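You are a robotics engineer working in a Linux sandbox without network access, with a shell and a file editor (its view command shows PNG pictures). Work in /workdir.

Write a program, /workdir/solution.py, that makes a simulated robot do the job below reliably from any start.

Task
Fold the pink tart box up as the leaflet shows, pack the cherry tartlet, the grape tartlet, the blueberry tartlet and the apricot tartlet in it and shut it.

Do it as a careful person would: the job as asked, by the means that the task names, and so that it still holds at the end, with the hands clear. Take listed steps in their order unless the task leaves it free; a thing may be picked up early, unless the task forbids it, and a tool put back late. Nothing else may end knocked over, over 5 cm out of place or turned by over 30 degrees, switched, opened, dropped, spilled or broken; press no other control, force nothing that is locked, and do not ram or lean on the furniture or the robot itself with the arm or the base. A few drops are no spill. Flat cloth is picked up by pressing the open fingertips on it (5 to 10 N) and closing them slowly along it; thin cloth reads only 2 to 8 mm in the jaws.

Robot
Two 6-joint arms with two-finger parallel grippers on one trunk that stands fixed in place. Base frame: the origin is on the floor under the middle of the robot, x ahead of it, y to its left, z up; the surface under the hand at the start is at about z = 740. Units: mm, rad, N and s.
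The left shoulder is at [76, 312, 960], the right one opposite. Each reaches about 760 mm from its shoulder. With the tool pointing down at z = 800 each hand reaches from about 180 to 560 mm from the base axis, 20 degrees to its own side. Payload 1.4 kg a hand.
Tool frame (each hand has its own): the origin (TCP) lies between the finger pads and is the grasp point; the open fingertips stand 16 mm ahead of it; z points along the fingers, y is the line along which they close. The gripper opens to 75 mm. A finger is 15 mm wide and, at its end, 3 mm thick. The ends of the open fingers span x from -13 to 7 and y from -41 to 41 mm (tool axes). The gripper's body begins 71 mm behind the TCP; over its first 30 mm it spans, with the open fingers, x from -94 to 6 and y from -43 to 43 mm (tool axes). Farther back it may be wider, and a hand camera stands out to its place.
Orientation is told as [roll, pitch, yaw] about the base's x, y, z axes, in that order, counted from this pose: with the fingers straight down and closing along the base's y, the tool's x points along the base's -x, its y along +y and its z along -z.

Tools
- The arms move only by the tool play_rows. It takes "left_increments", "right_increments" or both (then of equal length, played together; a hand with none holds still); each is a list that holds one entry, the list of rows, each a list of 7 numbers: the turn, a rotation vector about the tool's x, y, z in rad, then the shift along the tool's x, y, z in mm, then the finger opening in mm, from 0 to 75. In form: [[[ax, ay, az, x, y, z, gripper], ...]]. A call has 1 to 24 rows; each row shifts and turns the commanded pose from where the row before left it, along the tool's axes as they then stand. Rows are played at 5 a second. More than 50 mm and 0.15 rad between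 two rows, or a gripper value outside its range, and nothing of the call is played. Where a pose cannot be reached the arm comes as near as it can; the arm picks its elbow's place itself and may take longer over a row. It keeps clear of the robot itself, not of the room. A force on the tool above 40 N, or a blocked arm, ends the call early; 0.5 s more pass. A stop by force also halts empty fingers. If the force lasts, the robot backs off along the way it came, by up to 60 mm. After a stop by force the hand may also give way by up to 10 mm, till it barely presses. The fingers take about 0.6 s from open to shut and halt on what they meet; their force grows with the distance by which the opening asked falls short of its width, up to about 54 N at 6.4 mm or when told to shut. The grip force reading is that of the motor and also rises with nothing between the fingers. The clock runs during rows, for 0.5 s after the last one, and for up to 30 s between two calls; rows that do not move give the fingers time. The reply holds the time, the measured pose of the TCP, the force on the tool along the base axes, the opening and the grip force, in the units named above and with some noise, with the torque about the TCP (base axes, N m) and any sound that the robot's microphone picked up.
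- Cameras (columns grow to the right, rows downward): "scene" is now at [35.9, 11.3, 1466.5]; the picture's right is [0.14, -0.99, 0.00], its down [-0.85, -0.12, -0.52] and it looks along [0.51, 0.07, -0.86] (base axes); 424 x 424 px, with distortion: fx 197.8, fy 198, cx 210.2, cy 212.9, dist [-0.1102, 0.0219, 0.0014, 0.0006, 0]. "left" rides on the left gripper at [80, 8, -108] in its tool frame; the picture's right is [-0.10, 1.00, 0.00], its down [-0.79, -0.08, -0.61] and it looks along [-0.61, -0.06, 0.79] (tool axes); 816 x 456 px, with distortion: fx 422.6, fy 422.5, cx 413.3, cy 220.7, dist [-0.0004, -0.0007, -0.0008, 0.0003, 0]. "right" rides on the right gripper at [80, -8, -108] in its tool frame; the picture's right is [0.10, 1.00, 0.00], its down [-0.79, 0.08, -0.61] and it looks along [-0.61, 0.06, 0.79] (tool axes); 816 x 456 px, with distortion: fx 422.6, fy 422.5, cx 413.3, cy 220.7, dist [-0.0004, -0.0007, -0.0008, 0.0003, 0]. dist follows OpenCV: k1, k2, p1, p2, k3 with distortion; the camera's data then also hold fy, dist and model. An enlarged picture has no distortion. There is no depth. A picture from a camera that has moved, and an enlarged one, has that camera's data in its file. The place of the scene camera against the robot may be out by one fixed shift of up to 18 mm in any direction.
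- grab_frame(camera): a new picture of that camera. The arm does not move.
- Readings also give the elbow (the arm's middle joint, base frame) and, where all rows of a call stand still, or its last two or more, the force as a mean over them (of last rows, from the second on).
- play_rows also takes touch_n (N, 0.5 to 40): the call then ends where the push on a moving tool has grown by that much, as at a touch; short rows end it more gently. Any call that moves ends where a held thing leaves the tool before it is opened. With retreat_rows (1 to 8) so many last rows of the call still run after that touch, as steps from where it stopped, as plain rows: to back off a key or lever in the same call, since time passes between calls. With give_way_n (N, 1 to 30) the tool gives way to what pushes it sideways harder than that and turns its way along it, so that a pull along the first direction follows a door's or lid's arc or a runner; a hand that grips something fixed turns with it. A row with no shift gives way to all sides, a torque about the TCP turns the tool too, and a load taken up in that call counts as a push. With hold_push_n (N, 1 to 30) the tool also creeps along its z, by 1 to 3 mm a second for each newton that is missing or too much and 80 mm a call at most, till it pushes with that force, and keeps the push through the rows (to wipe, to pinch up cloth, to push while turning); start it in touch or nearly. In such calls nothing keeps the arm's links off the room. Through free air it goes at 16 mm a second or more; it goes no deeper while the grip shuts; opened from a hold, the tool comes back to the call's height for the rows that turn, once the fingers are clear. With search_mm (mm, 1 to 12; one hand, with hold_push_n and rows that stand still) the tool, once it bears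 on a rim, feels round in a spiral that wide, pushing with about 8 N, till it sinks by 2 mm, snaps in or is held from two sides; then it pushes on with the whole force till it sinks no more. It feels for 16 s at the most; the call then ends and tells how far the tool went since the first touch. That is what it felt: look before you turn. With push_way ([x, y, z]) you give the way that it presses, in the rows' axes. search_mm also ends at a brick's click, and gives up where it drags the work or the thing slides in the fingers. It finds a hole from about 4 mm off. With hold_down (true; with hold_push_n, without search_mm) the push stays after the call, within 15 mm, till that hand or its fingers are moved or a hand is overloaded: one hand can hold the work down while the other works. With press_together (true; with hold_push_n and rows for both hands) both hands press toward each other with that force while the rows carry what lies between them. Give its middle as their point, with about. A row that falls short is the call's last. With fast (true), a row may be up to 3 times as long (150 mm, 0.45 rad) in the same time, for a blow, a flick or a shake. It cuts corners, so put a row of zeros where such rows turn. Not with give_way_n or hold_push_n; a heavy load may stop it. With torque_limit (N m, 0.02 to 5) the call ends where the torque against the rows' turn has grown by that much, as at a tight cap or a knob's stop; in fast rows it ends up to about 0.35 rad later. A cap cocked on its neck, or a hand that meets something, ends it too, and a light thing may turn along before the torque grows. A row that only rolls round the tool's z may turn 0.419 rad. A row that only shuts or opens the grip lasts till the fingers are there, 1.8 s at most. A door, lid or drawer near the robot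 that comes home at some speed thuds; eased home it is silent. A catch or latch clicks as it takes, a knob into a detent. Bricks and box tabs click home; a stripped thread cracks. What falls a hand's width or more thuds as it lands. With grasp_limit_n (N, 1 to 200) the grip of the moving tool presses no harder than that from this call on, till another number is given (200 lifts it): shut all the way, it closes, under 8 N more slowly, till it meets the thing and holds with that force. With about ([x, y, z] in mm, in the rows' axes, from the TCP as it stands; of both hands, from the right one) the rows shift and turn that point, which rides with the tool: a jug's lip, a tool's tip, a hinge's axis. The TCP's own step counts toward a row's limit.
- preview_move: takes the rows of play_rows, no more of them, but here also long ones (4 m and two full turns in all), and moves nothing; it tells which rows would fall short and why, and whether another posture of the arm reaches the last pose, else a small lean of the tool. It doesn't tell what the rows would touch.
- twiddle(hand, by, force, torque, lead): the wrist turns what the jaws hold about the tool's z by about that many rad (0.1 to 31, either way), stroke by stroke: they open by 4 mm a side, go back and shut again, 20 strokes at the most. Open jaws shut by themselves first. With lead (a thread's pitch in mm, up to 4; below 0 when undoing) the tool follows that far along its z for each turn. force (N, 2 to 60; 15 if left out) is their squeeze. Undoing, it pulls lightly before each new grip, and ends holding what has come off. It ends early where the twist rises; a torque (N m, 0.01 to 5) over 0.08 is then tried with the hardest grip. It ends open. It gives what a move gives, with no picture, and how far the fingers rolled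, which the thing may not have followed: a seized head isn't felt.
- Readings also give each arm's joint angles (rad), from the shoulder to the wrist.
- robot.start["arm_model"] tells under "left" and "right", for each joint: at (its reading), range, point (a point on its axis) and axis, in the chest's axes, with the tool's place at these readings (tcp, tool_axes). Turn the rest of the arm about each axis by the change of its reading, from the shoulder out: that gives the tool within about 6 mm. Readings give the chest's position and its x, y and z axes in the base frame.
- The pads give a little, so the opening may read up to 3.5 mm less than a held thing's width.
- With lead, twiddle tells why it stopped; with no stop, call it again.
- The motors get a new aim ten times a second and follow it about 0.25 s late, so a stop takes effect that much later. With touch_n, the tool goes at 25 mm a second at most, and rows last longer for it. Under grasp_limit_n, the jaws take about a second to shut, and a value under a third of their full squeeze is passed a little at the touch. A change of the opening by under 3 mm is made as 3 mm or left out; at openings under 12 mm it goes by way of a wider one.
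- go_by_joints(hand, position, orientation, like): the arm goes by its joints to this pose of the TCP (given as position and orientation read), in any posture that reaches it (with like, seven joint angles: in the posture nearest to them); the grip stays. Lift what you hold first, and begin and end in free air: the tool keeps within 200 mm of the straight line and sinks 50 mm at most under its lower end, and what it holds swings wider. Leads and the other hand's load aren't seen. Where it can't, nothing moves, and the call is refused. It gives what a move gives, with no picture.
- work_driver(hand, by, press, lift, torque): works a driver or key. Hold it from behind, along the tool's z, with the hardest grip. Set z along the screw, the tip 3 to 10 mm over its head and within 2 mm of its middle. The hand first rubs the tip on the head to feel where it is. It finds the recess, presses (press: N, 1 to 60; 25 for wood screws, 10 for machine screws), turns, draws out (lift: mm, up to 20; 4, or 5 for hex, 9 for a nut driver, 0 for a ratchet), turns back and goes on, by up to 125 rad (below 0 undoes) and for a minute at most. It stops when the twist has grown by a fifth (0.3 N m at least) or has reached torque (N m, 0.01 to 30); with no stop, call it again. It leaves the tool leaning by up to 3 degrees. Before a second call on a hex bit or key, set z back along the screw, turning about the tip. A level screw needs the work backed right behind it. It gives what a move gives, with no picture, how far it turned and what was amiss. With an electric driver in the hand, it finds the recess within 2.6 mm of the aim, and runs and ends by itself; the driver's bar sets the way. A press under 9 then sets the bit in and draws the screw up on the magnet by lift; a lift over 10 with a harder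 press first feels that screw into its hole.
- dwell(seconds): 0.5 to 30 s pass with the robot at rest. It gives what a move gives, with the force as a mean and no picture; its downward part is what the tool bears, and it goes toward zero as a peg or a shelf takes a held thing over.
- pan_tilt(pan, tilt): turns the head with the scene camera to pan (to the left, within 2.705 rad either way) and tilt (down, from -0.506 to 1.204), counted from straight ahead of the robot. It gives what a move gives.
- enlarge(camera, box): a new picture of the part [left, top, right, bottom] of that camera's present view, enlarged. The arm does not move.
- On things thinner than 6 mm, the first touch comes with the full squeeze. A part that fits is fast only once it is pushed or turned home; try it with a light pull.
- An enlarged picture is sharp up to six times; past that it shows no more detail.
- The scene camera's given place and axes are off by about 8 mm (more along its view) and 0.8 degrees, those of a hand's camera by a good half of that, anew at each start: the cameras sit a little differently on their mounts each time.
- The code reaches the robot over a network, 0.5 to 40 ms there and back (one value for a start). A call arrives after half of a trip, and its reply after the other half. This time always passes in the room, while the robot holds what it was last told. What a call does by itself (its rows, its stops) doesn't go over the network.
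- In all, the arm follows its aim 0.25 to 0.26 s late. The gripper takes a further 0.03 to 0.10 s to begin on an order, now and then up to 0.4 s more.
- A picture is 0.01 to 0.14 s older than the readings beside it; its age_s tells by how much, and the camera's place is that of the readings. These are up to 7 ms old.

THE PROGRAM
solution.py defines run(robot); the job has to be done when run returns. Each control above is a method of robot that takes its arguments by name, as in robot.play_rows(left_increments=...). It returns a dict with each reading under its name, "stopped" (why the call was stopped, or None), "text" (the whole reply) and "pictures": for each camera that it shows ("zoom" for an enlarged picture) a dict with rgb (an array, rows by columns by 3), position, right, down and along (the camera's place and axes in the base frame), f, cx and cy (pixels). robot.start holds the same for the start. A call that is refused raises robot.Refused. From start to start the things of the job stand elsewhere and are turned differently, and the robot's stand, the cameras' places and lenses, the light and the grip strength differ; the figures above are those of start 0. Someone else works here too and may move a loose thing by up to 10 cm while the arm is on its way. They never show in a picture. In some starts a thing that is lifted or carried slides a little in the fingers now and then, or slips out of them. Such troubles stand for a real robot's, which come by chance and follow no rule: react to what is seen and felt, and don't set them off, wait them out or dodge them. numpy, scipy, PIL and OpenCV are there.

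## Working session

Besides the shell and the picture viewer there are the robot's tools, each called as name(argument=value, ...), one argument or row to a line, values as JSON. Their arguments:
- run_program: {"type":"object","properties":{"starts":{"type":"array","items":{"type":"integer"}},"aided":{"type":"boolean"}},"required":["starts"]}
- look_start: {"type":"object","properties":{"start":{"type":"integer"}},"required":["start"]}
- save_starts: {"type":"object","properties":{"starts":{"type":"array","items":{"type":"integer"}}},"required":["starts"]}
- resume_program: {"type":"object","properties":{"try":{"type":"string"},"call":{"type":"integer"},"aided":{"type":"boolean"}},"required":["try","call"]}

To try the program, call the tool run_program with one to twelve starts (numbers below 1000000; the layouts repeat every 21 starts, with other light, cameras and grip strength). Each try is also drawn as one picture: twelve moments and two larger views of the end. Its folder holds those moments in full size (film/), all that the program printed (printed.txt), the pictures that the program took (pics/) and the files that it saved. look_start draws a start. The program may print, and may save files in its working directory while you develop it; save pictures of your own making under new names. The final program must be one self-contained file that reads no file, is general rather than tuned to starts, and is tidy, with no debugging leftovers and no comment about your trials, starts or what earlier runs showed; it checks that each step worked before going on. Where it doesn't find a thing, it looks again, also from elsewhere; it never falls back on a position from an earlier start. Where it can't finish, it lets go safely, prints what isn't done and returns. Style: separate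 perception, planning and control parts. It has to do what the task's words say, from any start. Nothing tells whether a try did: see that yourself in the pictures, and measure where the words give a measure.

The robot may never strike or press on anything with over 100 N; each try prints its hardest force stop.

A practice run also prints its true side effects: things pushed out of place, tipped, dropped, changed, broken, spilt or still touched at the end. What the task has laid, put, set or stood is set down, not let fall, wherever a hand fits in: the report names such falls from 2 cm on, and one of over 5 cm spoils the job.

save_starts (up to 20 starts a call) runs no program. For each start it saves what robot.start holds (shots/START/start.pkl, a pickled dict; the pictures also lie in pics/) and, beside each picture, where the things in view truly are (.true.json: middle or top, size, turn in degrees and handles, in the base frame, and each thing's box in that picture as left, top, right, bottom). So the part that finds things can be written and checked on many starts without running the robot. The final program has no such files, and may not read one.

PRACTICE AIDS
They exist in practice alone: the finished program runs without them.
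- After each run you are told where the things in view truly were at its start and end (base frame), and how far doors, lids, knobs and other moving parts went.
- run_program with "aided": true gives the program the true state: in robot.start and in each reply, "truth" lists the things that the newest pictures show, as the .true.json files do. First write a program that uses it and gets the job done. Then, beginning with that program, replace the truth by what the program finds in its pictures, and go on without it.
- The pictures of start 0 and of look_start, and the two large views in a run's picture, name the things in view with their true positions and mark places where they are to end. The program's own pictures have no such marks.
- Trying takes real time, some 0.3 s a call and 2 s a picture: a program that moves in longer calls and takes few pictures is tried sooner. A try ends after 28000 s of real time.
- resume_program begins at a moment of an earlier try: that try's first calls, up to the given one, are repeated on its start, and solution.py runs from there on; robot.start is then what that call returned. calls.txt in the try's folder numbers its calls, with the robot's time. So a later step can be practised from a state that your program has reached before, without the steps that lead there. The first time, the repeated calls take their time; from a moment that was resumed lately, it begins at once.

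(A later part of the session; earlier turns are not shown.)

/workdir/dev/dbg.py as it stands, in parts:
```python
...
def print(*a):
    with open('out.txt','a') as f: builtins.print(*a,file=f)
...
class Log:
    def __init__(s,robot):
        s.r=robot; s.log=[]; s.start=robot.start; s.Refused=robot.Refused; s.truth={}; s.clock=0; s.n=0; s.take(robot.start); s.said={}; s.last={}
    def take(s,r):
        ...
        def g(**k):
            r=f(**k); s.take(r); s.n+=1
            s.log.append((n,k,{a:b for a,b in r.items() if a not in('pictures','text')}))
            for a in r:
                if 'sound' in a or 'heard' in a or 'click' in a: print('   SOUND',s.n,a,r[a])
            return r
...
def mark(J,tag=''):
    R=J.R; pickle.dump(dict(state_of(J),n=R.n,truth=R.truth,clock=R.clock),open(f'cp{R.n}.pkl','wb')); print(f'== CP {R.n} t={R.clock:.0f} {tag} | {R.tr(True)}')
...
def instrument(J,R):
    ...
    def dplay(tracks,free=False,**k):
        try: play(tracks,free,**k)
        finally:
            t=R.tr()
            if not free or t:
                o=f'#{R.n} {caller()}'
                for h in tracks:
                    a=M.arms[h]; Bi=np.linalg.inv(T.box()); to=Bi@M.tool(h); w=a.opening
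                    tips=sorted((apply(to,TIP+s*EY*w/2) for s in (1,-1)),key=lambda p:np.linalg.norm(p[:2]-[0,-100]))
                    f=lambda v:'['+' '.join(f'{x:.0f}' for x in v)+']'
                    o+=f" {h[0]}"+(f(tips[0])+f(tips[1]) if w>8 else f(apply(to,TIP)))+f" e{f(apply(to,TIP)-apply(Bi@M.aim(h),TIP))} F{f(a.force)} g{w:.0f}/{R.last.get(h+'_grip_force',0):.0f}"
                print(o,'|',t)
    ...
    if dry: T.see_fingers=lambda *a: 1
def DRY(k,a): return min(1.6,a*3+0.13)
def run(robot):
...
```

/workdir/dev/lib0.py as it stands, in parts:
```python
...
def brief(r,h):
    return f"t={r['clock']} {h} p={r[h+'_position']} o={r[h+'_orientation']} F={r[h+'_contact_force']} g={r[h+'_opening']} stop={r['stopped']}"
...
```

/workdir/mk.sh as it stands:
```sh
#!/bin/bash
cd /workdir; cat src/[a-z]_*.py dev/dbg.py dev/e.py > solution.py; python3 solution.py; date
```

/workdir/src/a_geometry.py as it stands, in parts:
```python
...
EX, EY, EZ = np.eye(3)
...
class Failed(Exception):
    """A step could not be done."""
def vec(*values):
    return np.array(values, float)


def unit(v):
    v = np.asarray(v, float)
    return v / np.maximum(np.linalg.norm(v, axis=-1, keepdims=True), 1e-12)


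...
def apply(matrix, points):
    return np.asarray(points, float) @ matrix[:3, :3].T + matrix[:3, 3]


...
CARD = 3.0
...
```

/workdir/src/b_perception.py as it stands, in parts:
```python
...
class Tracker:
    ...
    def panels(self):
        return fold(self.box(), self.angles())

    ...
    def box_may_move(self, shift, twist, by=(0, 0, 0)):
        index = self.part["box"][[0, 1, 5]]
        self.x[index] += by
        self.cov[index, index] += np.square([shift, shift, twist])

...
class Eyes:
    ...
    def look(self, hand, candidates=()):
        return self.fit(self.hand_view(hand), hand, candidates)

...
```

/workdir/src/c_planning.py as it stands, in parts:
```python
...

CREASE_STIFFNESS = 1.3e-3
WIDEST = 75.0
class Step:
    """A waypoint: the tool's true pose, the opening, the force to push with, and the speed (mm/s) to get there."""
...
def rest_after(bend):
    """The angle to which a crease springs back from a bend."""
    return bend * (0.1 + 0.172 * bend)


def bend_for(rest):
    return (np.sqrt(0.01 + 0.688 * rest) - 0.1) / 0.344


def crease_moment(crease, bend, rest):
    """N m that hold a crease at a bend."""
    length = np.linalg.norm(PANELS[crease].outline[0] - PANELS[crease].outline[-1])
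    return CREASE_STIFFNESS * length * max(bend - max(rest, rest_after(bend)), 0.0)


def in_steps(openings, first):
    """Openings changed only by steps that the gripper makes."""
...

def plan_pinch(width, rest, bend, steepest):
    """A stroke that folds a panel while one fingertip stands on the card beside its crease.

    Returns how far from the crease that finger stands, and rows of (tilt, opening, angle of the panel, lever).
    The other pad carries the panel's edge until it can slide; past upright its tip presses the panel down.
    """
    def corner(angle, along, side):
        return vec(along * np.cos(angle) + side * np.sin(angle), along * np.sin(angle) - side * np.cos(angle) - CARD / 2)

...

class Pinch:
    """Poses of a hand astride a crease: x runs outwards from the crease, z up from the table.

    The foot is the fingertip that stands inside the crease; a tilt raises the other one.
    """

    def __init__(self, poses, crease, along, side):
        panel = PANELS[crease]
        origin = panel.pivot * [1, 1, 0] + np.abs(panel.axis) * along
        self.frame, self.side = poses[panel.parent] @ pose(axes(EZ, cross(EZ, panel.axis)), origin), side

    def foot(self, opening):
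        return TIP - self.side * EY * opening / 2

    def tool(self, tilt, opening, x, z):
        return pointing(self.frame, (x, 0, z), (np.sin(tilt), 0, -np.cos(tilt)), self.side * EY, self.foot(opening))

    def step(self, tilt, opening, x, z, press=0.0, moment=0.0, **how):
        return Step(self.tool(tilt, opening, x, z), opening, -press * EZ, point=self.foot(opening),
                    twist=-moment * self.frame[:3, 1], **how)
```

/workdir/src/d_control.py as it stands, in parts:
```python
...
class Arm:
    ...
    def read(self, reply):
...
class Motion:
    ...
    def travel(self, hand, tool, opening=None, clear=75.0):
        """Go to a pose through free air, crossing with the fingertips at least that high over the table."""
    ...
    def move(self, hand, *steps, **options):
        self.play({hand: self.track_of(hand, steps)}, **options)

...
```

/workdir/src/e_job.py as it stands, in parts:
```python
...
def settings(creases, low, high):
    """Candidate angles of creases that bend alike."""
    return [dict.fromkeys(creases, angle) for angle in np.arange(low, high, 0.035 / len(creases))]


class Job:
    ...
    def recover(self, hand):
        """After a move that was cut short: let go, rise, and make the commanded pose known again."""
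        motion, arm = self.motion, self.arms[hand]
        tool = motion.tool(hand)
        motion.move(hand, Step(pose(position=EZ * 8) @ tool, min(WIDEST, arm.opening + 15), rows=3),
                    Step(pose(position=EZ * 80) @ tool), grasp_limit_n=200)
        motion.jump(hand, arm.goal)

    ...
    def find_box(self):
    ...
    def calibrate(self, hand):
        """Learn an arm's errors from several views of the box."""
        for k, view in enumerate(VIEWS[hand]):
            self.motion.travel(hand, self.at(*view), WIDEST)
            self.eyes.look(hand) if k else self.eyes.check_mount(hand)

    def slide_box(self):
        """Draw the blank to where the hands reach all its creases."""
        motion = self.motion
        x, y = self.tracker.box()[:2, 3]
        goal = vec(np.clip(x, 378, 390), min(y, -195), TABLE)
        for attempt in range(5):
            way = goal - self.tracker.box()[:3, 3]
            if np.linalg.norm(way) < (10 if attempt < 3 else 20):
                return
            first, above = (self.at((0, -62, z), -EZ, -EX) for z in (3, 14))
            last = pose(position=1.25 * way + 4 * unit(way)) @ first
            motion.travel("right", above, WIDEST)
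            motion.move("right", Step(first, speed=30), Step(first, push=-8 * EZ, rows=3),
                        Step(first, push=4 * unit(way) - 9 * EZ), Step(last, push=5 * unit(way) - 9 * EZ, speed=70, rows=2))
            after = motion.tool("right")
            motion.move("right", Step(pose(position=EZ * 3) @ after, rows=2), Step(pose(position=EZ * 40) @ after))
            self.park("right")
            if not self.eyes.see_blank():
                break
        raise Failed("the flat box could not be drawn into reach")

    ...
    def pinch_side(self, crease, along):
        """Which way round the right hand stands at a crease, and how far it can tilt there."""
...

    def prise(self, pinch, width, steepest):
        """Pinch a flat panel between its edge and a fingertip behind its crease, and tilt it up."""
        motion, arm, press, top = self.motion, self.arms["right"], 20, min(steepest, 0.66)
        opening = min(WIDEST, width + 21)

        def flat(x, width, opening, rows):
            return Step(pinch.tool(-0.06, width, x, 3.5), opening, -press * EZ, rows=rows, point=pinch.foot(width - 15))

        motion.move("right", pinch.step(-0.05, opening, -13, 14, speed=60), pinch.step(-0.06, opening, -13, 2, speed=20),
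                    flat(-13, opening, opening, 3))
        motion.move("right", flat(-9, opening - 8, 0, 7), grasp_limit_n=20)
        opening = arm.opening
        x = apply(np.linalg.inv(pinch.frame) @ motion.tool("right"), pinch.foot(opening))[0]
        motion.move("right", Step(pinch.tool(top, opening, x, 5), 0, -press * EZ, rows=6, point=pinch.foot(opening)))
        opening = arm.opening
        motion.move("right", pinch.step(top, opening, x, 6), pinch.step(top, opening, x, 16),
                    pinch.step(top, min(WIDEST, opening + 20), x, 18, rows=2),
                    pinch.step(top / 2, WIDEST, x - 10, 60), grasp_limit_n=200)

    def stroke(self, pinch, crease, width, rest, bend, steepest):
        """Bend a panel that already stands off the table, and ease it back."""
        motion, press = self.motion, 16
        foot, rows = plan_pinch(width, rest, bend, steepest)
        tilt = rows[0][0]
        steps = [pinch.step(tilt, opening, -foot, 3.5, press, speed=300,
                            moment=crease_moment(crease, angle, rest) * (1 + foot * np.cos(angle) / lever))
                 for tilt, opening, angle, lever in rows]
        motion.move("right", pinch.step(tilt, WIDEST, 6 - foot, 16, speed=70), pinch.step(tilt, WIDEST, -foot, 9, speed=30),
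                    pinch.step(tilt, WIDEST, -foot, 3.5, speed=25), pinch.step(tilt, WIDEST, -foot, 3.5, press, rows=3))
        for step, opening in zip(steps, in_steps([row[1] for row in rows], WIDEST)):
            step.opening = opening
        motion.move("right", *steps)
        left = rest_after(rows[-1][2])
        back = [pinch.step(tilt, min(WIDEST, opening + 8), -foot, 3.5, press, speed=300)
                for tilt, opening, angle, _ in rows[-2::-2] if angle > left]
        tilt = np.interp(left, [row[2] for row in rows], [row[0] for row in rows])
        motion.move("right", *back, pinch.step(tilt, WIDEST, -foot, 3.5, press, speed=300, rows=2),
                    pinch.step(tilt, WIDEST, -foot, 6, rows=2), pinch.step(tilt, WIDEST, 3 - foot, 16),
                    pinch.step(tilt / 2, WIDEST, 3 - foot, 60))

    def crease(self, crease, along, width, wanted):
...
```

```bash
cd /workdir && for s in 3 10; do sed -n '/CP/,$p' runs/028_start$s/out.txt | cut -c1-120 | grep -v look; done
```

```text
== CP 15 t=19 cal | (410,-191,2)y0 
prise far wing (408,-188,2)y-1 FW=14 
== far wing N,G 18 12 top 40 rest 15
 dn A(-28,2) B(46,-0.2) ph-2 g74.9/0 
 sh A(-27,3) B(39,0.7) ph-2 g66.5/13 
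 tilt A(-29,4) B(9,34.7) ph39 g49.4/0 FW=27 
 c43 A(-29,3) B(3,29.8) ph40 g42.5/0 
 c37 A(-30,1) B(-2,24.9) ph40 g36.5/0 
 c31 A(-31,1) B(-8,20.7) ph40 g30.5/0 
 c25 A(-30,1) B(-11,16.7) ph40 g24.5/0 
 open A(-22,72) B(52,72.6) ph1 g74.9/0 (408,-188,2)y-2 
== far wing N,G 18 12 top 40 rest 27
 dn A(-30,3) B(45,0.7) ph-2 g74.9/0 
 sh A(-28,4) B(35,2.1) ph-2 g62.9/7 FW=28 
 tilt A(-29,4) B(5,30.4) ph39 g43.0/3 (406,-187,2)y-2 FW=83 
FAILED a move was cut short (stopped in row 2 (right hand): the held thing left the tool; the commanded pose is now the 
#38 recover r[47 -235 84][87 -235 117] e[1 -3 0] F[-0 0 -3] g52/0 | (400,-181,2)y-6 FW=40 
prise far side (396,-182,2)y-6 FS=14 
== far side N,G 18 12 top 40 rest 14
 dn A(-19,2) B(56,-0.6) ph-2 g74.9/0 (396,-182,1)y-6 
 sh A(-17,3) B(47,0.9) ph-2 g64.3/8 
 tilt A(-17,3) B(24,36.2) ph39 g52.3/4 (395,-182,1)y-6 FS=66 
 c46 A(-17,2) B(17,31.4) ph40 g45.6/0 (381,-183,1)y-4 FS=29 
 c40 A(-17,1) B(13,26.9) ph40 g39.6/0 (381,-183,2)y-4 FS=25 
 c34 A(-18,1) B(8,22.7) ph40 g33.6/0 
 c28 A(-18,1) B(3,18.7) ph40 g27.6/0 (382,-183,2)y-4 
 open A(-1,70) B(73,73.3) ph2 g74.6/0 (380,-184,1)y-4 FS=22 
== far side N,G 18 12 top 40 rest 22
 dn A(-22,1) B(53,-1.2) ph-2 g74.6/0 
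 sh A(-20,2) B(44,0.2) ph-2 g63.8/7 (381,-184,1)y-4 
 tilt A(-19,4) B(15,31.4) ph39 g43.4/2 (365,-184,1)y-3 FS=62 
 c37 A(-18,6) B(10,30.4) ph41 g37.9/4 FS=65 
 c31 A(-18,8) B(8,30.5) ph42 g33.8/16 FS=69 
 c25 A(-15,10) B(7,30.3) ph42 g29.5/23 (367,-183,1)y-3 FS=73 
 c19 A(-14,14) B(3,29.8) ph43 g23.5/23 (372,-183,1)y-4 FS=80 
 open A(-7,73) B(68,75.9) ph2 g74.9/0 (364,-183,2)y-3 FS=37 
END 71 113.0 (364,-183,2)y-3 FS=37 FW=39 
== CP 15 t=18 cal | (410,-191,2)y0 
prise far wing (410,-190,2)y-1 FW=7 
== far wing N,G 18 15 top 40 rest 7
 dn A(-26,4) B(49,1.7) ph-2 g75.0/0 
 sh A(-26,4) B(40,2.3) ph-2 g65.4/12 FW=8 
 tilt A(-26,5) B(3,28.3) ph39 g37.2/0 FW=26 
 c31 A(-27,4) B(-4,23.3) ph41 g30.1/0 
 c25 A(-26,3) B(-8,19.1) ph41 g23.9/0 (411,-191,2)y-1 
 c19 A(-26,4) B(-12,15.3) ph41 g18.0/0 
 c13 A(-26,3) B(-17,11.0) ph41 g11.8/0 
 open A(-10,74) B(65,77.3) ph3 g75.0/0 (411,-190,2)y-1 
== far wing N,G 18 15 top 40 rest 25
 dn A(-31,4) B(44,1.2) ph-2 g75.0/0 
 sh A(-28,4) B(36,2.1) ph-2 g63.2/7 FW=27 
 tilt A(-22,6) B(4,28.1) ph40 g34.4/13 (406,-186,2)y-4 FW=64 
 c28 A(-22,7) B(1,27.2) ph41 g31.0/14 FW=68 
 c22 A(-19,11) B(1,28.5) ph42 g25.7/16 (402,-188,2)y-3 FW=74 
 c16 A(-17,13) B(-2,27.4) ph43 g20.5/21 (403,-189,2)y-2 FW=81 
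 c10 A(-14,17) B(-3,27.5) ph44 g15.5/32 (406,-190,2)y-1 FW=90 
 open A(-7,72) B(68,75.9) ph3 g74.7/0 (402,-187,2)y-3 FW=43 
== far wing N,G 18 15 top 40 rest 43
 dn A(-38,3) B(37,1.2) ph-2 g74.7/0 
 sh A(-37,4) B(25,1.3) ph-2 g62.0/4 (403,-188,2)y-3 FW=48 
 tilt A(-39,4) B(-12,26.2) ph40 g35.0/0 FW=118 
 c29 A(-38,3) B(-16,22.1) ph41 g28.8/0 FW=126 
 c23 A(-38,3) B(-21,18.1) ph41 g23.2/0 FW=132 
 c17 A(-36,3) B(-24,13.5) ph41 g16.7/0 FW=146 
 c11 A(-35,3) B(-28,9.5) ph41 g10.5/0 FW=158 
 open A(-21,73) B(53,76.6) ph3 g74.7/0 (402,-187,2)y-3 FW=83 
prise far side (404,-188,2)y-3 FS=14 
== far side N,G 18 15 top 40 rest 14
 dn A(-17,3) B(58,1.3) ph-1 g74.7/0 (404,-187,1)y-3 
 sh A(-11,3) B(47,2.2) ph-1 g57.4/10 FS=16 
 tilt A(-8,5) B(25,32.9) ph40 g43.4/14 (397,-188,1)y-2 FS=56 
 c37 A(-9,4) B(23,32.5) ph42 g42.8/26 FS=58 
 c31 A(-6,8) B(22,32.7) ph42 g37.2/31 (400,-186,1)y-3 FS=62 
 c25 A(-5,11) B(20,33.5) ph43 g32.9/39 FS=65 
 c19 A(-2,17) B(15,32.9) ph44 g23.2/21 (403,-186,1)y-3 FS=73 
FAILED a move was cut short (stopped in row 3 (right hand): the force on the tool passed its limit at 40 N (the readings
#70 recover r[69 5 82][123 5 134] e[-1 -4 -1] F[0 1 -2] g75/0 | (395,-186,2)y-3 FS=36 
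== far side N,G 18 15 top 40 rest 33
 dn A(-27,2) B(48,-0.1) ph-2 g74.7/0 (395,-186,1)y-3 
 sh A(-24,3) B(37,0.7) ph-2 g61.7/6 (396,-186,1)y-3 FS=38 
 tilt A(-21,5) B(8,28.5) ph39 g37.5/2 (393,-185,1)y-3 FS=97 
 c32 A(-21,3) B(2,22.8) ph41 g30.4/0 FS=108 
 c26 A(-20,3) B(-1,19.9) ph41 g25.1/0 FS=113 
 c20 A(-20,3) B(-6,15.1) ph41 g18.9/0 FS=120 
 c14 A(-19,3) B(-9,11.8) ph41 g13.6/0 (393,-186,1)y-3 FS=125 
 open A(-7,73) B(68,76.2) ph3 g74.7/0 (392,-186,2)y-3 FS=68 
END 83 135.9 (392,-186,2)y-3 FS=68 FW=83 
```

```bash
cd /workdir && python3 - <<'E'
p='src/c_planning.py'; s=open(p).read()
s=s.replace('CREASE_STIFFNESS = 1.3e-3','CREASE_STIFFNESS = 1.6e-3')
s=s.replace('return bend * (0.1 + 0.172 * bend)','return 0.6 * max(bend - 0.3, 0.0)')
s=s.replace('return (np.sqrt(0.01 + 0.688 * rest) - 0.1) / 0.344','return min(rest / 0.6 + 0.3, np.pi)')
old=s[s.index('def plan_pinch('):s.index('class Pinch:')]
new='''def widest_foot(width, rest):
    """How far inside a crease one fingertip can stand while the other clears the panel's edge."""
    return min(WIDEST - 4.5 - width * np.cos(rest) - CARD / 2 * np.sin(rest), width + 7)


def plan_lift(width, rest, foot, tilts):
    """Openings to expect while the hand tilts about its foot and the other pad carries the panel's edge."""
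    angles = np.arange(rest, 2.6, 0.01)
    out, up = foot + width * np.cos(angles), width * np.sin(angles)
    carrying = np.maximum.accumulate(np.arctan2(up, out) - np.arcsin(np.minimum(up[0] / np.hypot(out, up), 1)))
    openings = [out[0]]
    for tilt in tilts:
        lead = np.interp(tilt, carrying, angles) - tilt
        openings.append(max(foot * np.cos(tilt) + (width * np.cos(lead) if lead < 1 else 0), openings[-1] - 6))
    return openings[1:]


def plan_flatten(width, rest, foot, bend):
    """Rows of (tilt, opening, angle of the panel, lever) that lay a raised panel over towards the foot.

    The pad pushes the panel's edge until the two lie flush; from there on the fingertip presses its face.
    """
    lever = min(0.6 * width, 0.58 * foot)
    peak, rows = np.arcsin(lever / foot), []
    for angle in np.linspace(rest, bend, int((bend - rest) / 0.2) + 2):
        along, normal = vec(np.cos(angle), np.sin(angle)), vec(np.sin(angle), -np.cos(angle))
        hinge = vec(foot, -CARD / 2)
        if angle < np.pi / 2 + peak:
            tilt = np.interp(angle, [rest, np.pi / 2 + peak], [0.06, peak])
            rows.append((tilt, (hinge + width * along + CARD / 2 * normal) @ [np.cos(tilt), np.sin(tilt)], angle, width))
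        else:
            tip = hinge + lever * along + CARD / 2 * normal
            if (hinge + width * along - CARD / 2 * normal) @ unit(tip) < 1:
                break
            rows.append((np.arctan2(tip[1], tip[0]), np.linalg.norm(tip), angle, lever))
    return rows


'''
s=s.replace(old,new)
old=s[s.index('    def step(self, tilt'):]
new='''    def step(self, tilt, opening, x, z=3.5, press=0.0, moment=0.0, grip=None, speed=300.0, rows=1):
        """grip is the opening asked for, where that is not the one expected."""
        return Step(self.tool(tilt, opening, x, z), opening if grip is None else grip, -press * EZ, speed, rows,
                    self.foot(opening), -moment * self.frame[:3, 1])
'''
s=s.replace(old,new); open(p,'w').write(s)

p='src/e_job.py'; s=open(p).read()
old=s[s.index('    def prise('):]
new='''    def prise(self, pinch, width, steepest):
        """Pinch a flat panel between its edge and a fingertip at its crease, and tilt it up."""
        motion, arm, press, top = self.motion, self.arms["right"], 19, min(steepest, 0.7)
        opening = min(WIDEST, width + 21)
        motion.move("right", pinch.step(-0.05, opening, -13, 14, speed=60), pinch.step(-0.06, opening, -13, 2, speed=20),
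                    pinch.step(-0.06, opening, -13, press=press, moment=-0.15, rows=3))
        motion.move("right", pinch.step(-0.06, opening - 8, -9, press=press, moment=-0.15, grip=0, rows=7), grasp_limit_n=20)
        opening = arm.opening
        x = apply(np.linalg.inv(pinch.frame) @ motion.tool("right"), pinch.foot(opening))[0]
        motion.move("right", pinch.step(top, opening, x, 5, press, grip=opening - 12, rows=6))
        self.leave(pinch, top, x, press)

    def lift(self, pinch, width, rest, steepest):
        """Take a panel that stands off the table by its edge, and carry it as far as the hand can tilt."""
        motion, press, foot = self.motion, 18, widest_foot(width, rest)
        tilts = np.linspace(0.02, min(steepest, 0.72), 6)
        least = max(foot * np.cos(tilts[-1]) - 4, 14)
        motion.move("right", *self.descent(pinch, -0.04, foot), pinch.step(-0.04, WIDEST, -foot, press=press, moment=-0.1, rows=3))
        motion.move("right", pinch.step(-0.04, WIDEST - 5, -foot, press=press, moment=-0.1, grip=least, rows=3),
                    *(pinch.step(tilt, opening, 2 - foot, press=press, moment=0.4 * tilt, grip=least)
                      for tilt, opening in zip(tilts, plan_lift(width, rest, foot - 2, tilts))), grasp_limit_n=13)
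        self.leave(pinch, tilts[-1], 2 - foot, press)

    def flatten(self, pinch, crease, width, rest, bend):
        """Lay a raised panel over onto the card."""
        motion, press, foot = self.motion, 18, widest_foot(width, rest)
        rows = plan_flatten(width, rest, foot, bend)
        motion.move("right", *self.descent(pinch, 0.06, foot), pinch.step(0.06, WIDEST, -foot, press=press, rows=3))
        motion.move("right", *(pinch.step(tilt, opening, -foot, press=press, grip=grip,
                                          moment=crease_moment(crease, angle, rest) * (1 + foot * np.cos(angle) / lever))
                               for (tilt, opening, angle, lever), grip in zip(rows, in_steps([row[1] for row in rows], WIDEST))))
        motion.move("right", *(pinch.step(tilt, opening + 6, -foot, press=press) for tilt, opening, angle, _ in rows[-2::-2] if angle > 1.9),
                    pinch.step(0.3, WIDEST, -foot, press=press, rows=3), *self.ascent(pinch, 0.3, -foot))

    def descent(self, pinch, tilt, foot):
        return [pinch.step(tilt, WIDEST, 5 - foot, 18, speed=70), pinch.step(tilt, WIDEST, 3 - foot, 9, speed=30),
                pinch.step(tilt, WIDEST, -foot, 3, speed=20)]

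    def ascent(self, pinch, tilt, x):
        return [pinch.step(tilt, WIDEST, x, 6, rows=2), pinch.step(tilt, WIDEST, x + 3, 16), pinch.step(0, WIDEST, x + 3, 70, speed=120)]

    def leave(self, pinch, tilt, x, press):
        """Let a panel spring back while the foot still holds the card down, then rise."""
        opening = self.arms["right"].opening
        self.motion.move("right", pinch.step(tilt, opening + 6, x, press=press, grip=min(WIDEST, opening + 16), rows=2),
                         pinch.step(tilt / 2, WIDEST, x, press=press, rows=3), *self.ascent(pinch, tilt / 2, x), grasp_limit_n=200)

    def crease(self, crease, along, width, wanted, enough):
        """Bend a panel in stages until it rests at about the wanted angle."""
        candidates = ()
        for _ in range(12):
            side, steepest = self.pinch_side(crease, along)
            self.motion.travel("right", Pinch(self.tracker.panels(), crease, along, side).tool(0, WIDEST, -22, 78), WIDEST)
            self.eyes.look("right", candidates)
            rest, pinch = self.angle(crease), Pinch(self.tracker.panels(), crease, along, side)
            if rest > enough:
                return
            try:
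                if rest < 0.1:
                    self.prise(pinch, width, steepest)
                elif rest < 0.9:
                    self.lift(pinch, width, rest, steepest)
                else:
                    self.flatten(pinch, crease, width, rest, bend_for(wanted))
            except Failed as trouble:
                print(f"{crease}: {trouble}")
                self.recover("right")
            self.tracker.box_may_move(6, 0.04)
            candidates = settings([crease], rest - 0.2, 2.1)
        raise Failed(f"the {crease} does not stay up")
'''
s=s.replace(old,new)
s=s.replace('np.clip(x, 378, 390)','np.clip(x, 398, 405)')
open(p,'w').write(s)
p='dev/dbg.py'; s=open(p).read()
s=s.replace("if not free or t:","if (not free and R.verbose) or ('=' in t):").replace("s.said={};","s.said={}; s.verbose=False;")
s=s.replace("min(1.6,a*3+0.13)","min(1.62,a*2+0.25)")
open(p,'w').write(s)
E
cat > dev/e.py <<'E'
def exp(J,n):
    J.find_box(); J.calibrate('right'); J.slide_box(); mark(J,'slid')
    for name,along,width,wanted,enough in (('near side',0,48.8,1.55,1.4),('far side',0,48.8,1.55,1.4),('near wing',-230,41.3,1.72,1.55),('far wing',-230,41.3,1.72,1.55),('flap',0,41.5,1.72,1.55)):
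        try: J.crease(name,along,width,wanted,enough)
        except Failed as e: print('FAILED',e)
        mark(J,name)
E
./mk.sh;  python3 dev/dry.py 0 6; grep -E "FAILED|cut|reach" tmp/dry/out.txt | cut -c1-150
```

```text
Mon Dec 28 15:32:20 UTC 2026
0 FAILED the flat box could not be drawn into reach [41, 1258, 1264, 1078] J.find_box(); J.calibrate('right'); J.slide_box(); mark(J,'slid')
6 FAILED the flat box could not be drawn into reach [41, 1258, 1264, 1078] J.find_box(); J.calibrate('right'); J.slide_box(); mark(J,'slid')
FAILED the flat box could not be drawn into reach ['exp:1264', 'slide_box:1078']
```

run_program(
  starts=[3,8],
  aided=true,
)

```text
start 3: the program ran to its end; ended at 608 s after 293 calls; force stops 0; side effects: none; picture: runs/029_start3/film.png
truly, at the start (base frame, mm): pink tart box middle [410.0, -191.0, 742.0], turned 180.0 degrees; cherry tartlet middle [357.0, 312.0, 762.0], turned -152.0 degrees; pink tart box inside top [410.0, -193.0, 743.0], turned 180.0 degrees; grape tartlet middle [281.0, 271.0, 762.0], turned -129.0 degrees; blueberry tartlet middle [405.0, 224.0, 762.0], turned -106.0 degrees; apricot tartlet middle [329.0, 183.0, 762.0], turned -83.0 degrees; pink tart box right front ear middle [304.0, -79.0, 741.0], turned to 0.0 degrees (shut 90.0, open 0.0); pink tart box front wall middle [410.0, -80.0, 741.0], turned to 0.0 degrees (shut 90.0, open 0.0); pastry board middle [343.0, 248.0, 746.0], turned -152.0 degrees; pink tart box wall top middle [410.0, -52.0, 741.0], turned to -0.0 degrees (shut 90.0, open 0.0); pink tart box right side middle [304.0, -191.0, 742.0], turned to -0.0 degrees (shut 90.0, open 0.0); pink tart box inner wall middle [410.0, -25.0, 741.0], turned to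 -0.0 degrees (shut 90.0, open 0.0); pink tart box left front ear middle [516.0, -79.0, 741.0], turned to 0.0 degrees (shut 90.0, open 0.0); pink tart box right back ear middle [304.0, -302.0, 742.0], turned to -0.0 degrees (shut 90.0, open 0.0); pink tart box left side middle [516.0, -192.0, 742.0], turned to -0.0 degrees (shut 90.0, open 0.0); pink tart box back wall middle [410.0, -303.0, 742.0], turned to -0.0 degrees (shut 90.0, open 0.0)
truly, at the end (base frame, mm): pink tart box middle [338.0, -178.0, 742.0], turned 176.0 degrees; cherry tartlet middle [357.0, 312.0, 762.0], turned -152.0 degrees; pink tart box inside top [338.0, -180.0, 743.0], turned 176.0 degrees; grape tartlet middle [281.0, 271.0, 762.0], turned -129.0 degrees; blueberry tartlet middle [405.0, 224.0, 762.0], turned -106.0 degrees; apricot tartlet middle [329.0, 183.0, 762.0], turned -83.0 degrees; pink tart box lid flap middle [318.0, -476.0, 762.0], turned to 89.5 degrees (shut 90.0, open 0.0); pink tart box lid middle [323.0, -395.0, 741.0], turned to 0.0 degrees (shut 90.0, open 0.0); pink tart box left lid wing middle [403.0, -404.0, 760.0], turned to 82.0 degrees (shut 90.0, open 0.0); pink tart box right lid wing middle [229.0, -391.0, 749.0], turned to 22.7 degrees (shut 90.0, open 0.0); pink tart box back wall middle [331.0, -289.0, 742.0], turned to -0.0 degrees (shut 90.0, open 0.0); pink tart box left back ear middle [435.0, -296.0, 750.0], turned to 0.1 degrees (shut 90.0, open 0.0); pink tart box right back ear middle [228.0, -281.0, 753.0], turned to -0.0 degrees (shut 90.0, open 0.0); pastry board middle [343.0, 248.0, 746.0], turned -152.0 degrees; pink tart box left side middle [443.0, -185.0, 750.0], turned to 20.6 degrees (shut 90.0, open 0.0); pink tart box right side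 middle [235.0, -171.0, 753.0], turned to 27.4 degrees (shut 90.0, open 0.0)
truly, parts that move: pink tart box right front ear turns from 90 (shut) to 0 (open) degrees: 0 at the start, 0 to 0 on the way, -0 at the end; pink tart box front wall turns from 90 (shut) to 0 (open) degrees: 0 at the start, 0 to 0.2 on the way, 0.1 at the end; pink tart box wall top turns from 90 (shut) to 0 (open) degrees: -0 at the start, -0.1 to -0 on the way, -0.1 at the end; pink tart box right side turns from 90 (shut) to 0 (open) degrees: -0 at the start, -0 to 89.7 on the way, 27.4 at the end; pink tart box inner wall turns from 90 (shut) to 0 (open) degrees: -0 at the start, -0 to -0 on the way, -0 at the end; pink tart box left front ear turns from 90 (shut) to 0 (open) degrees: 0 at the start, 0 to 0 on the way, 0 at the end; pink tart box right back ear turns from 90 (shut) to 0 (open) degrees: -0 at the start, -0 to -0 on the way, -0 at the end; pink tart box left side turns from 90 (shut) to 0 (open) degrees: -0 at the start, -0 to 58.6 on the way, 20.6 at the end

start 8: the program ran to its end; ended at 466 s after 230 calls; force stops 2, the hardest at 40 N; side effects: none; picture: runs/029_start8/film.png
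truly, at the start (base frame, mm): pink tart box middle [460.0, -191.0, 742.0], turned 180.0 degrees; cherry tartlet middle [449.0, 229.0, 762.0], turned 144.0 degrees; grape tartlet middle [380.0, 280.0, 762.0], turned 167.0 degrees; blueberry tartlet middle [390.0, 149.0, 762.0], turned -170.0 degrees; apricot tartlet middle [321.0, 200.0, 762.0], turned -147.0 degrees; pink tart box right front ear middle [354.0, -79.0, 741.0], turned to 0.0 degrees (shut 90.0, open 0.0); pink tart box right side middle [354.0, -191.0, 742.0], turned to -0.0 degrees (shut 90.0, open 0.0); pink tart box front wall middle [460.0, -80.0, 741.0], turned to 0.0 degrees (shut 90.0, open 0.0); pink tart box wall top middle [460.0, -52.0, 741.0], turned to -0.0 degrees (shut 90.0, open 0.0); pink tart box inner wall middle [460.0, -25.0, 741.0], turned to -0.0 degrees (shut 90.0, open 0.0); pink tart box right back ear middle [354.0, -302.0, 742.0], turned to -0.0 degrees (shut 90.0, open 0.0); pink tart box left front ear middle [566.0, -79.0, 741.0], turned to 0.0 degrees (shut 90.0, open 0.0); pink tart box back wall middle [460.0, -303.0, 742.0], turned to -0.0 degrees (shut 90.0, open 0.0); pink tart box left side middle [566.0, -192.0, 742.0], turned to -0.0 degrees (shut 90.0, open 0.0); pastry board middle [385.0, 215.0, 746.0], turned 144.0 degrees; pink tart box right lid wing middle [364.0, -412.0, 741.0], turned to 0.0 degrees (shut 90.0, open 0.0)
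truly, at the end (base frame, mm): pink tart box middle [325.0, -204.0, 742.0], turned 180.0 degrees; cherry tartlet middle [449.0, 229.0, 762.0], turned 144.0 degrees; pink tart box inside top [325.0, -206.0, 743.0], turned 180.0 degrees; grape tartlet middle [380.0, 280.0, 762.0], turned 167.0 degrees; blueberry tartlet middle [390.0, 149.0, 762.0], turned -170.0 degrees; apricot tartlet middle [321.0, 200.0, 762.0], turned -147.0 degrees; pink tart box left lid wing middle [419.0, -425.0, 742.0], turned to 0.0 degrees (shut 90.0, open 0.0); pink tart box left back ear middle [428.0, -315.0, 750.0], turned to 0.2 degrees (shut 90.0, open 0.0); pink tart box lid middle [323.0, -421.0, 741.0], turned to 0.0 degrees (shut 90.0, open 0.0); pink tart box back wall middle [324.0, -315.0, 742.0], turned to -0.0 degrees (shut 90.0, open 0.0); pink tart box left side middle [429.0, -205.0, 750.0], turned to 20.5 degrees (shut 90.0, open 0.0); pink tart box right lid wing middle [227.0, -424.0, 742.0], turned to 0.1 degrees (shut 90.0, open 0.0); box leaflet middle [737.0, -246.0, 873.0], turned -92.0 degrees; pink tart box right back ear middle [238.0, -314.0, 766.0], turned to -0.4 degrees (shut 90.0, open 0.0); pastry board middle [385.0, 215.0, 746.0], turned 144.0 degrees; pink tart box left front ear middle [430.0, -92.0, 750.0], turned to 0.1 degrees (shut 90.0, open 0.0)
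truly, parts that move: pink tart box right front ear turns from 90 (shut) to 0 (open) degrees: 0 at the start, -6.8 to 0 on the way, -0.4 at the end; pink tart box right side turns from 90 (shut) to 0 (open) degrees: -0 at the start, -0 to 137.6 on the way, 79.3 at the end; pink tart box front wall turns from 90 (shut) to 0 (open) degrees: 0 at the start, 0 to 2.1 on the way, 0.9 at the end; pink tart box wall top turns from 90 (shut) to 0 (open) degrees: -0 at the start, -0 to -0 on the way, -0 at the end; pink tart box inner wall turns from 90 (shut) to 0 (open) degrees: -0 at the start, -0 to -0 on the way, -0 at the end; pink tart box right back ear turns from 90 (shut) to 0 (open) degrees: -0 at the start, -6.9 to 0.1 on the way, -0.4 at the end; pink tart box left front ear turns from 90 (shut) to 0 (open) degrees: 0 at the start, 0 to 0.1 on the way, 0.1 at the end; pink tart box back wall turns from 90 (shut) to 0 (open) degrees: -0 at the start, -0.1 to 2.5 on the way, -0 at the end
```

```bash
cd /workdir && cat > dev/brief.py <<'E'
"""one line per stroke: python3 dev/brief.py RUN"""
import sys,re,glob
for d in sorted(glob.glob(f'/workdir/runs/{sys.argv[1]}*')):
    print('#####',d.split('/')[-1]); line=''
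    for l in open(d+'/out.txt'):
        l=l.rstrip()
        if l.startswith('#'):
            w=l.split(); g=re.findall(r' g(\d+/\d+)',l); line+=f" {w[1]}[{g[-1] if g else ''}]"+l.split('|')[1].rstrip()
        elif l.startswith('  look'):
            w=l.split(); sus=float(w[2])<0.6
            if 'score' in l or sus or '=' in l: line+=f" -> {w[0][4:]} "+' '.join(w[5:] if not sus else w[2:]).replace('score','s'); print(line); line=''
        else:
            if line: print(line); line=''
            print(l[:170])
E
python3 dev/brief.py 029
```

```text
##### 029_start3
== CP 15 t=19 slid | (410,-191,2)y0
 prise[45/16] (409,-191,1)y0 NS=43 leave[75/0] (410,-192,1)y0 NS=13 -> #23 NS=12/13 s8
 lift[54/2] (411,-192,1)y0 NS=66 leave[75/0] NS=30 -> #28 NS=29/30 s12
 lift[46/3] (411,-192,1)y0 NS=90 leave[75/0] (411,-192,2)y0 NS=43 -> #33 NS=76/43 s7
 flatten[75/0] (411,-192,1)y0 NS=13 flatten[29/0] (408,-192,1)y0 NS=30 -> #38 NS=76/30 s0
 flatten[75/0] (409,-192,1)y0 NS=15 flatten[28/0] (406,-193,1)y0 NS=30 -> #43 NS=79/30 s0
 flatten[74/0] (407,-193,1)y0 NS=14 flatten[29/0] (404,-194,1)y1 NS=29 -> #48 NS=77/29 s0
 flatten[75/0] (404,-194,1)y1 NS=13 flatten[28/0] (401,-194,1)y1 NS=28 -> #53 NS=78/28 s0
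 flatten[75/0] NS=13 flatten[28/0] (399,-195,1)y1 NS=28 -> #58 NS=76/28 s0
 flatten[75/0] (400,-195,1)y1 NS=13 flatten[28/0] (397,-195,1)y1 NS=27 -> #63 NS=77/27 s0
 flatten[75/0] (397,-195,1)y1 NS=12 flatten[28/0] (394,-196,1)y1 NS=27 -> #68 NS=78/27 s0
 flatten[75/0] NS=12 flatten[28/0] (391,-197,1)y2 NS=27 -> #73 NS=76/27 s0
 flatten[75/0] (392,-197,1)y2 NS=12 flatten[28/0] (389,-197,1)y2 NS=26
FAILED the near side does not stay up
== CP 76 t=140 near side | (390,-198,2)y2 NS=26
 -> #79 NS=74/26
 prise[42/0] (393,-197,1)y2 FS=8
far side: a move was cut short (stopped in row 6 (right hand): the arm was blocked (hand on something outside); the commanded pose is now the measured one)
 -> #86 FS=8/8 NS=73/26 s14
 lift[52/3] (382,-200,1)y3 FS=59 leave[75/0] (377,-201,2)y4 FS=27 -> #91 FS=75/27 NS=74/27 s1
 flatten[75/0] (378,-201,1)y3 FS=14 flatten[29/0] FS=20 -> #96 FS=75/20 NS=73/27 s0
 flatten[75/0] (376,-200,1)y4 FS=13 flatten[28/0] (377,-200,1)y4 FS=20 -> #101 FS=76/20 NS=73/27 s0
 flatten[75/0] FS=14 flatten[28/0] (376,-199,1)y4 FS=20 -> #106 FS=75/20 NS=73/27 s0
 flatten[75/0] (371,-199,1)y4 FS=13 flatten[29/0] (372,-199,1)y4 FS=20 -> #111 FS=75/20 NS=73/27 s0
 flatten[75/0] (370,-198,1)y4 FS=13 flatten[29/0] (371,-198,1)y4 FS=20 -> #116 FS=76/20 NS=73/27 s0
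 flatten[75/0] (369,-198,1)y4 FS=13 flatten[28/0] (369,-197,1)y4 FS=20 -> #121 FS=76/20 NS=73/27 s0
 flatten[75/0] (366,-197,1)y4 FS=13 flatten[28/0] (368,-196,1)y4 FS=20 -> #126 FS=77/20 NS=73/27 s0
 flatten[75/0] (365,-197,1)y4 FS=13 flatten[29/0] (367,-196,1)y4 FS=20 -> #131 FS=75/20 NS=73/27 s0
 flatten[74/0] (365,-196,1)y4 FS=13 flatten[28/0] (367,-196,1)y4 FS=20 -> #136 FS=76/20 NS=73/27 s0
 flatten[75/0] (364,-196,1)y4 FS=14 flatten[28/0] (363,-195,1)y4 FS=20
FAILED the far side does not stay up
== CP 139 t=271 far side | (361,-195,2)y4 NS=27 FS=20
 -> #141 0.52 53 err(-3,-1,-0) FS=74/20 NS=73/27
 prise[37/0] (359,-195,2)y4 NW=19 -> #147 0.53 52 err(-3,-0,-0) FS=74/20 NS=73/27 NW=18/19 s10
 lift[47/3] (361,-194,2)y5 NW=67 leave[75/0] (362,-193,2)y5 NW=34 -> #152 0.50 27 err(-3,-7,2) FS=74/20 NS=73/27 NW=77/34 s0
 flatten[75/0] NW=13 flatten[24/0] (360,-192,2)y5 NW=25 -> #158 FS=74/20 NS=73/27 NW=77/25 s0
 flatten[75/0] NW=11 flatten[24/0] (359,-193,2)y4 NW=24 -> #163 FS=74/20 NS=73/27 NW=78/24 s0
 flatten[75/0] NW=11 flatten[24/0] (358,-193,2)y4 NW=24 -> #168 FS=74/20 NS=73/27 NW=77/24 s0
 flatten[75/0] NW=11 flatten[24/0] (356,-193,2)y4 NW=23 -> #173 FS=74/20 NS=73/27 NW=75/23 s0
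 flatten[75/0] (357,-192,2)y4 NW=11 flatten[24/0] (355,-193,2)y3 NW=23 -> #179 0.37 28 err(-3,-1,-0) FS=74/20 NS=73/27 NW=84/23 s0
 flatten[75/0] NW=11 flatten[24/0] (353,-192,2)y3 NW=23 -> #184 0.34 25 err(-2,1,-1) FS=74/20 NS=73/27 NW=84/23 s0
 flatten[75/0] NW=11 flatten[23/0] (352,-191,2)y3 NW=23 -> #189 0.47 34 err(-2,-1,-1) FS=74/20 NS=73/27 NW=83/23 s0
 flatten[74/0] NW=11 flatten[24/0] (350,-191,2)y2 NW=22 -> #194 0.44 31 err(-2,-6,1) FS=74/20 NS=73/27 NW=81/22 s0
 flatten[75/0] NW=14 flatten[24/0] (348,-190,2)y2 NW=22 -> #199 0.33 24 err(-1,-8,1) FS=73/20 NS=74/27 NW=84/22 s0
 flatten[75/0] NW=14 flatten[24/0] (346,-190,2)y1 NW=22
FAILED the near wing does not stay up
== CP 202 t=410 near wing | (347,-190,2)y1 NS=27 FS=20 NW=22
 -> #205 FS=73/20 NS=74/27 NW=84/22
 prise[35/0] FW=4 -> #211 FS=73/20 FW=8/4 NS=74/27 NW=84/22 s11
 lift[41/0] (349,-190,2)y2 FW=12 -> #216 FS=73/20 FW=14/12 NS=74/27 NW=84/22 s11
 lift[50/4] (348,-189,2)y1 FW=66 leave[75/0] (348,-188,2)y1 FW=31 -> #221 FS=73/20 FW=31/31 NS=74/27 NW=84/22 s11
 lift[40/2] (349,-188,2)y1 FW=102 leave[75/0] (347,-188,2)y1 FW=50 -> #226 FS=73/20 FW=50/50 NS=74/27 NW=84/22 s7
 lift[39/0] (348,-188,2)y1 FW=118 leave[75/0] (344,-185,2)y-1 FW=56 -> #231 FS=73/20 FW=56/56 NS=74/27 NW=84/22 s3
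 flatten[24/7] (343,-184,2)y-2 FW=95 flatten[75/0] (335,-184,2)y-4 FW=70 -> #236 FS=73/21 FW=78/70 NS=74/27 NW=84/23 s0
 flatten[24/0] FW=172 flatten[75/0] FW=89 -> #241 FS=73/21 FW=83/89 NS=74/27 NW=84/23 s0
 flatten[24/0] (336,-184,2)y-4 FW=172 flatten[75/0] (335,-184,2)y-4 FW=94 -> #246 0.52 23 err(-4,-4,0) FS=73/21 FW=83/94 NS=74/27 NW=83/23 s0
 flatten[24/0] FW=172 flatten[75/0] (336,-184,2)y-4 FW=97 -> #251 0.55 24 err(-4,-4,0) FS=73/21 FW=82/97 NS=74/27 NW=83/23 s0
 flatten[24/0] (337,-184,2)y-4 FW=172 flatten[75/0] FW=99 -> #256 0.50 22 err(-4,-4,0) FS=73/21 FW=83/99 NS=74/27 NW=83/23 s0
 flatten[24/0] (338,-184,2)y-3 FW=172 flatten[75/0] FW=101 -> #261 0.55 24 err(-5,-4,-1) FS=73/21 FW=83/101 NS=74/27 NW=83/23 s0
 flatten[24/0] FW=172 flatten[75/0] FW=102
FAILED the far wing does not stay up
== CP 264 t=543 far wing | (338,-184,2)y-3 NS=27 FS=21 NW=23 FW=102
 -> #266 0.54 36 err(0,-6,-1) FS=73/21 FW=83/102 NS=74/27 NW=83/23
 prise[32/9] (339,-188,2)y-4 flap=43 leave[75/0] flap=13 FW=82 -> #272 flap=3/13 FS=73/21 NS=74/27 NW=83/23 s5
 prise[38/16] (339,-191,2)y-4 flap=14 prise[36/15] flap=56 leave[75/0] flap=23 -> #278 flap=18/23 FS=73/21 NS=74/27 NW=83/23 s5
 lift[39/5] flap=83 FW=77 leave[75/0] (339,-188,2)y-4 flap=40 FW=82 -> #283 flap=74/40 FS=73/21 NS=74/27 NW=83/23 s5
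 flatten[26/7] (339,-184,2)y-4 flap=94 flatten[75/0] (339,-176,2)y-4 flap=62 -> #288 0.50 18 err(-3,-5,0) flap=71/62 FS=73/21 NS=74/27 NW=83/23 s0
 flatten[24/0] (339,-177,2)y-4 flap=172 flatten[75/0] (338,-178,2)y-4 flap=90 -> #293 0.49 19 err(-1,-4,-0) flap=90/90 FS=73/21 NS=74/27 NW=83/23 s4
== CP 293 t=608 flap | (338,-178,2)y-4 NS=27 FS=21 flap=90 NW=23 FW=82
END 293 608.2 (338,-178,2)y-4 NS=27 FS=21 flap=90 NW=23 FW=82
##### 029_start8
== CP 22 t=29 slid | (399,-201,2)y1
 prise[44/17] (396,-200,1)y1 NS=42 leave[75/0] (396,-200,2)y1 NS=15 -> #30 NS=15/15 s17
 lift[56/4] (397,-201,1)y1 NS=68 leave[75/0] (401,-201,1)y1 NS=32 -> #35 NS=31/32 s16
 lift[47/2] (399,-201,1)y1 NS=93 leave[75/0] (399,-201,2)y1 NS=45 -> #40 NS=43/45 s12
 lift[41/0] (398,-201,1)y1 NS=110 leave[75/0] (398,-201,2)y1 NS=54 -> #45 NS=54/54 s17
 flatten[23/4] (398,-202,1)y1 NS=135 NFE=-2 NBE=-2 flatten[75/0] (398,-202,2)y1 NS=68 -> #50 NS=68/68 s10
 flatten[25/3] NS=137 NFE=-6 NBE=-6 flatten[75/0] (399,-202,2)y1 NS=73 NFE=-1 NBE=-1 -> #55 NS=73/73 s5
 flatten[29/3] (398,-202,1)y1 NS=137 NFE=-6 NBE=-6 flatten[75/0] (399,-202,2)y1 NS=76 NFE=-0 NBE=-0 -> #60 NS=74/76 s3
 flatten[30/3] (398,-202,1)y1 NS=137 NFE=-6 NBE=-6 flatten[75/0] (399,-203,2)y1 NS=78 NFE=-0 NBE=-0 -> #65 NS=76/78 s0
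 flatten[30/4] NS=137 NFE=-7 NBE=-7 flatten[75/0] (400,-203,2)y1 NS=79 NFE=-0 NBE=-0 -> #70 NS=77/79 s0
 flatten[29/3] (399,-203,1)y1 NS=137 NFE=-7 NBE=-7 flatten[74/0] (400,-203,2)y1 NS=80 NFE=-0 NBE=-0 -> #75 NS=76/80 s0
 flatten[30/4] (400,-204,1)y1 NS=138 NFE=-7 NBE=-7 flatten[75/0] (401,-204,2)y1 NS=80 NFE=-0 NBE=-0 -> #80 NS=76/80 s0
 flatten[30/3] NS=137 NFE=-6 NBE=-6 flatten[75/0] (402,-204,2)y1 NS=81 NFE=-0 NBE=-0
FAILED the near side does not stay up
== CP 83 t=154 near side | (402,-204,2)y1 NS=81
 -> #86 NS=78/81
 prise[43/0] (403,-204,1)y1 FS=16
far side: a move was cut short (stopped in row 6 (right hand): the arm was blocked (hand on something outside); the commanded pose is now the measured one)
 -> #93 FS=15/16 s23
 lift[50/2] (394,-206,2)y2 FS=67 leave[75/0] (386,-207,1)y3 FS=32 -> #98 FS=28/32 s9
 lift[40/3] (387,-207,1)y3 FS=96 leave[74/0] (379,-209,2)y3 FS=46 -> #103 FS=75/46 s0
 flatten[74/0] (364,-212,1)y4 FS=37 flatten[30/23] (336,-213,1)y7 NS=80 FS=58 flatten[39/4] (332,-214,1)y7 FS=53
far side: a move was cut short (stopped in row 2 (right hand): the force on the tool passed its limit at 40 N (the readings are from after the stop); the commanded pose i
 recover[54/0] (331,-214,2)y7 FS=46 -> #110 0.08 5 err(55,10,-4) FS=78/46 s0
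 flatten[75/0] (331,-214,1)y7 FS=42
far side: a move was cut short (stopped in row 4 (right hand): the force on the tool passed its limit at 40 N (the readings are from after the stop); the commanded pose i
 -> #116 0.27 14 err(65,15,2) FS=80/42 s0
 flatten[74/0] (335,-213,19)y7t13 FS=13 front=2 back=2 FW=2 flatten[28/0] (335,-212,17)y7t11 FS=11 flatten[75/0] (333,-212,2)y7 FS=27 front=1 back=-0 -> #121 0.23 15 err(70,15,2) FS=79/27 s0
 flatten[75/0] (334,-212,14)y7t9 FS=9 back=2 flatten[75/0] (335,-211,2)y6 FS=24 back=-0 -> #126 0.26 17 err(73,17,4) FS=77/24 s0
 flatten[74/0] (336,-211,13)y6t8 FS=8 back=2 flatten[75/0] (337,-209,2)y6 FS=22 back=-0 -> #131 0.25 16 err(75,16,4) FS=76/22 s0
 flatten[74/0] (338,-209,11)y6t7 FS=7 back=2 flatten[75/0] (338,-209,2)y6 FS=21 back=-0 -> #136 0.20 13 err(75,17,4) FS=76/21 s0
 flatten[75/0] (338,-209,10)y6t6 FS=6 back=2 flatten[75/0] (338,-209,2)y6 FS=21 back=-0 -> #141 0.23 15 err(75,17,4) FS=77/21 s0
 flatten[75/0] (338,-209,10)y6t6 FS=6 back=2 flatten[75/0] (339,-207,2)y6 FS=20 back=-0 -> #146 0.28 18 err(76,16,4) FS=78/20 s0
 flatten[74/0] (339,-208,10)y6t6 FS=6 back=2 flatten[75/0] (341,-206,1)y5 FS=20 back=0
FAILED the far side does not stay up
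== CP 149 t=286 far side | (341,-206,1)y5 NS=79 FS=20 FW=1
 -> #152 0.07 4 err(74,14,4) FS=78/20
 -> #158 0.12 5 err(74,13,2) FS=78/20 NW=77/0 s0
 -> #163 0.18 7 err(75,11,1) FS=78/20 NW=77/0 s0
 -> #168 0.20 8 err(77,11,1) FS=78/20 NW=78/0 s0
 -> #173 0.21 8 err(78,10,1) FS=78/20 NW=76/0 s0
 -> #178 0.17 7 err(79,9,1) FS=78/20 NW=77/0 s0
 -> #183 0.18 7 err(80,8,1) FS=78/20 NW=78/0 s0
 -> #189 0.00 0 err(82,8,1) FS=78/20 NW=82/0 s0
 -> #194 0.00 0 err(84,8,2) FS=78/20 NW=83/0 s0
 -> #199 0.00 0 err(85,7,2) FS=78/20 NW=81/0 s0
 -> #204 0.04 2 err(101,8,4) FS=77/20 NW=76/0 s0
 flatten[74/0] FW=-0 -> #210 0.00 0 err(103,7,5) FS=77/20 NW=76/0 s0
near wing: the right arm cannot reach [ 410. -434.  767.]
FAILED the near wing does not stay up
== CP 213 t=428 near wing | (326,-205,2)y0 NS=79 FS=20
 -> #215 0.00 0 err(103,7,5) FS=77/20 NW=76/0
far wing: the right arm cannot reach [ 546. -422.  768.]
FAILED the right arm cannot reach [ 543. -422.  845.]
== CP 215 t=432 far wing | (326,-205,2)y0 FS=20
 -> #217 0.00 0 err(103,7,5) FS=77/20 NW=76/0
 -> #223 0.00 0 err(103,7,5) flap=77/0 FS=77/20 NW=76/0 s0
 -> #228 0.07 3 err(116,13,17) flap=79/0 FS=78/20 NW=76/0 s0
flap: the right arm cannot reach [ 527. -469.  825.]
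FAILED the right arm cannot reach [ 517. -441.  835.]
== CP 230 t=466 flap | (325,-204,2)y0 FS=20
END 230 466.2 (325,-204,2)y0 FS=20
```

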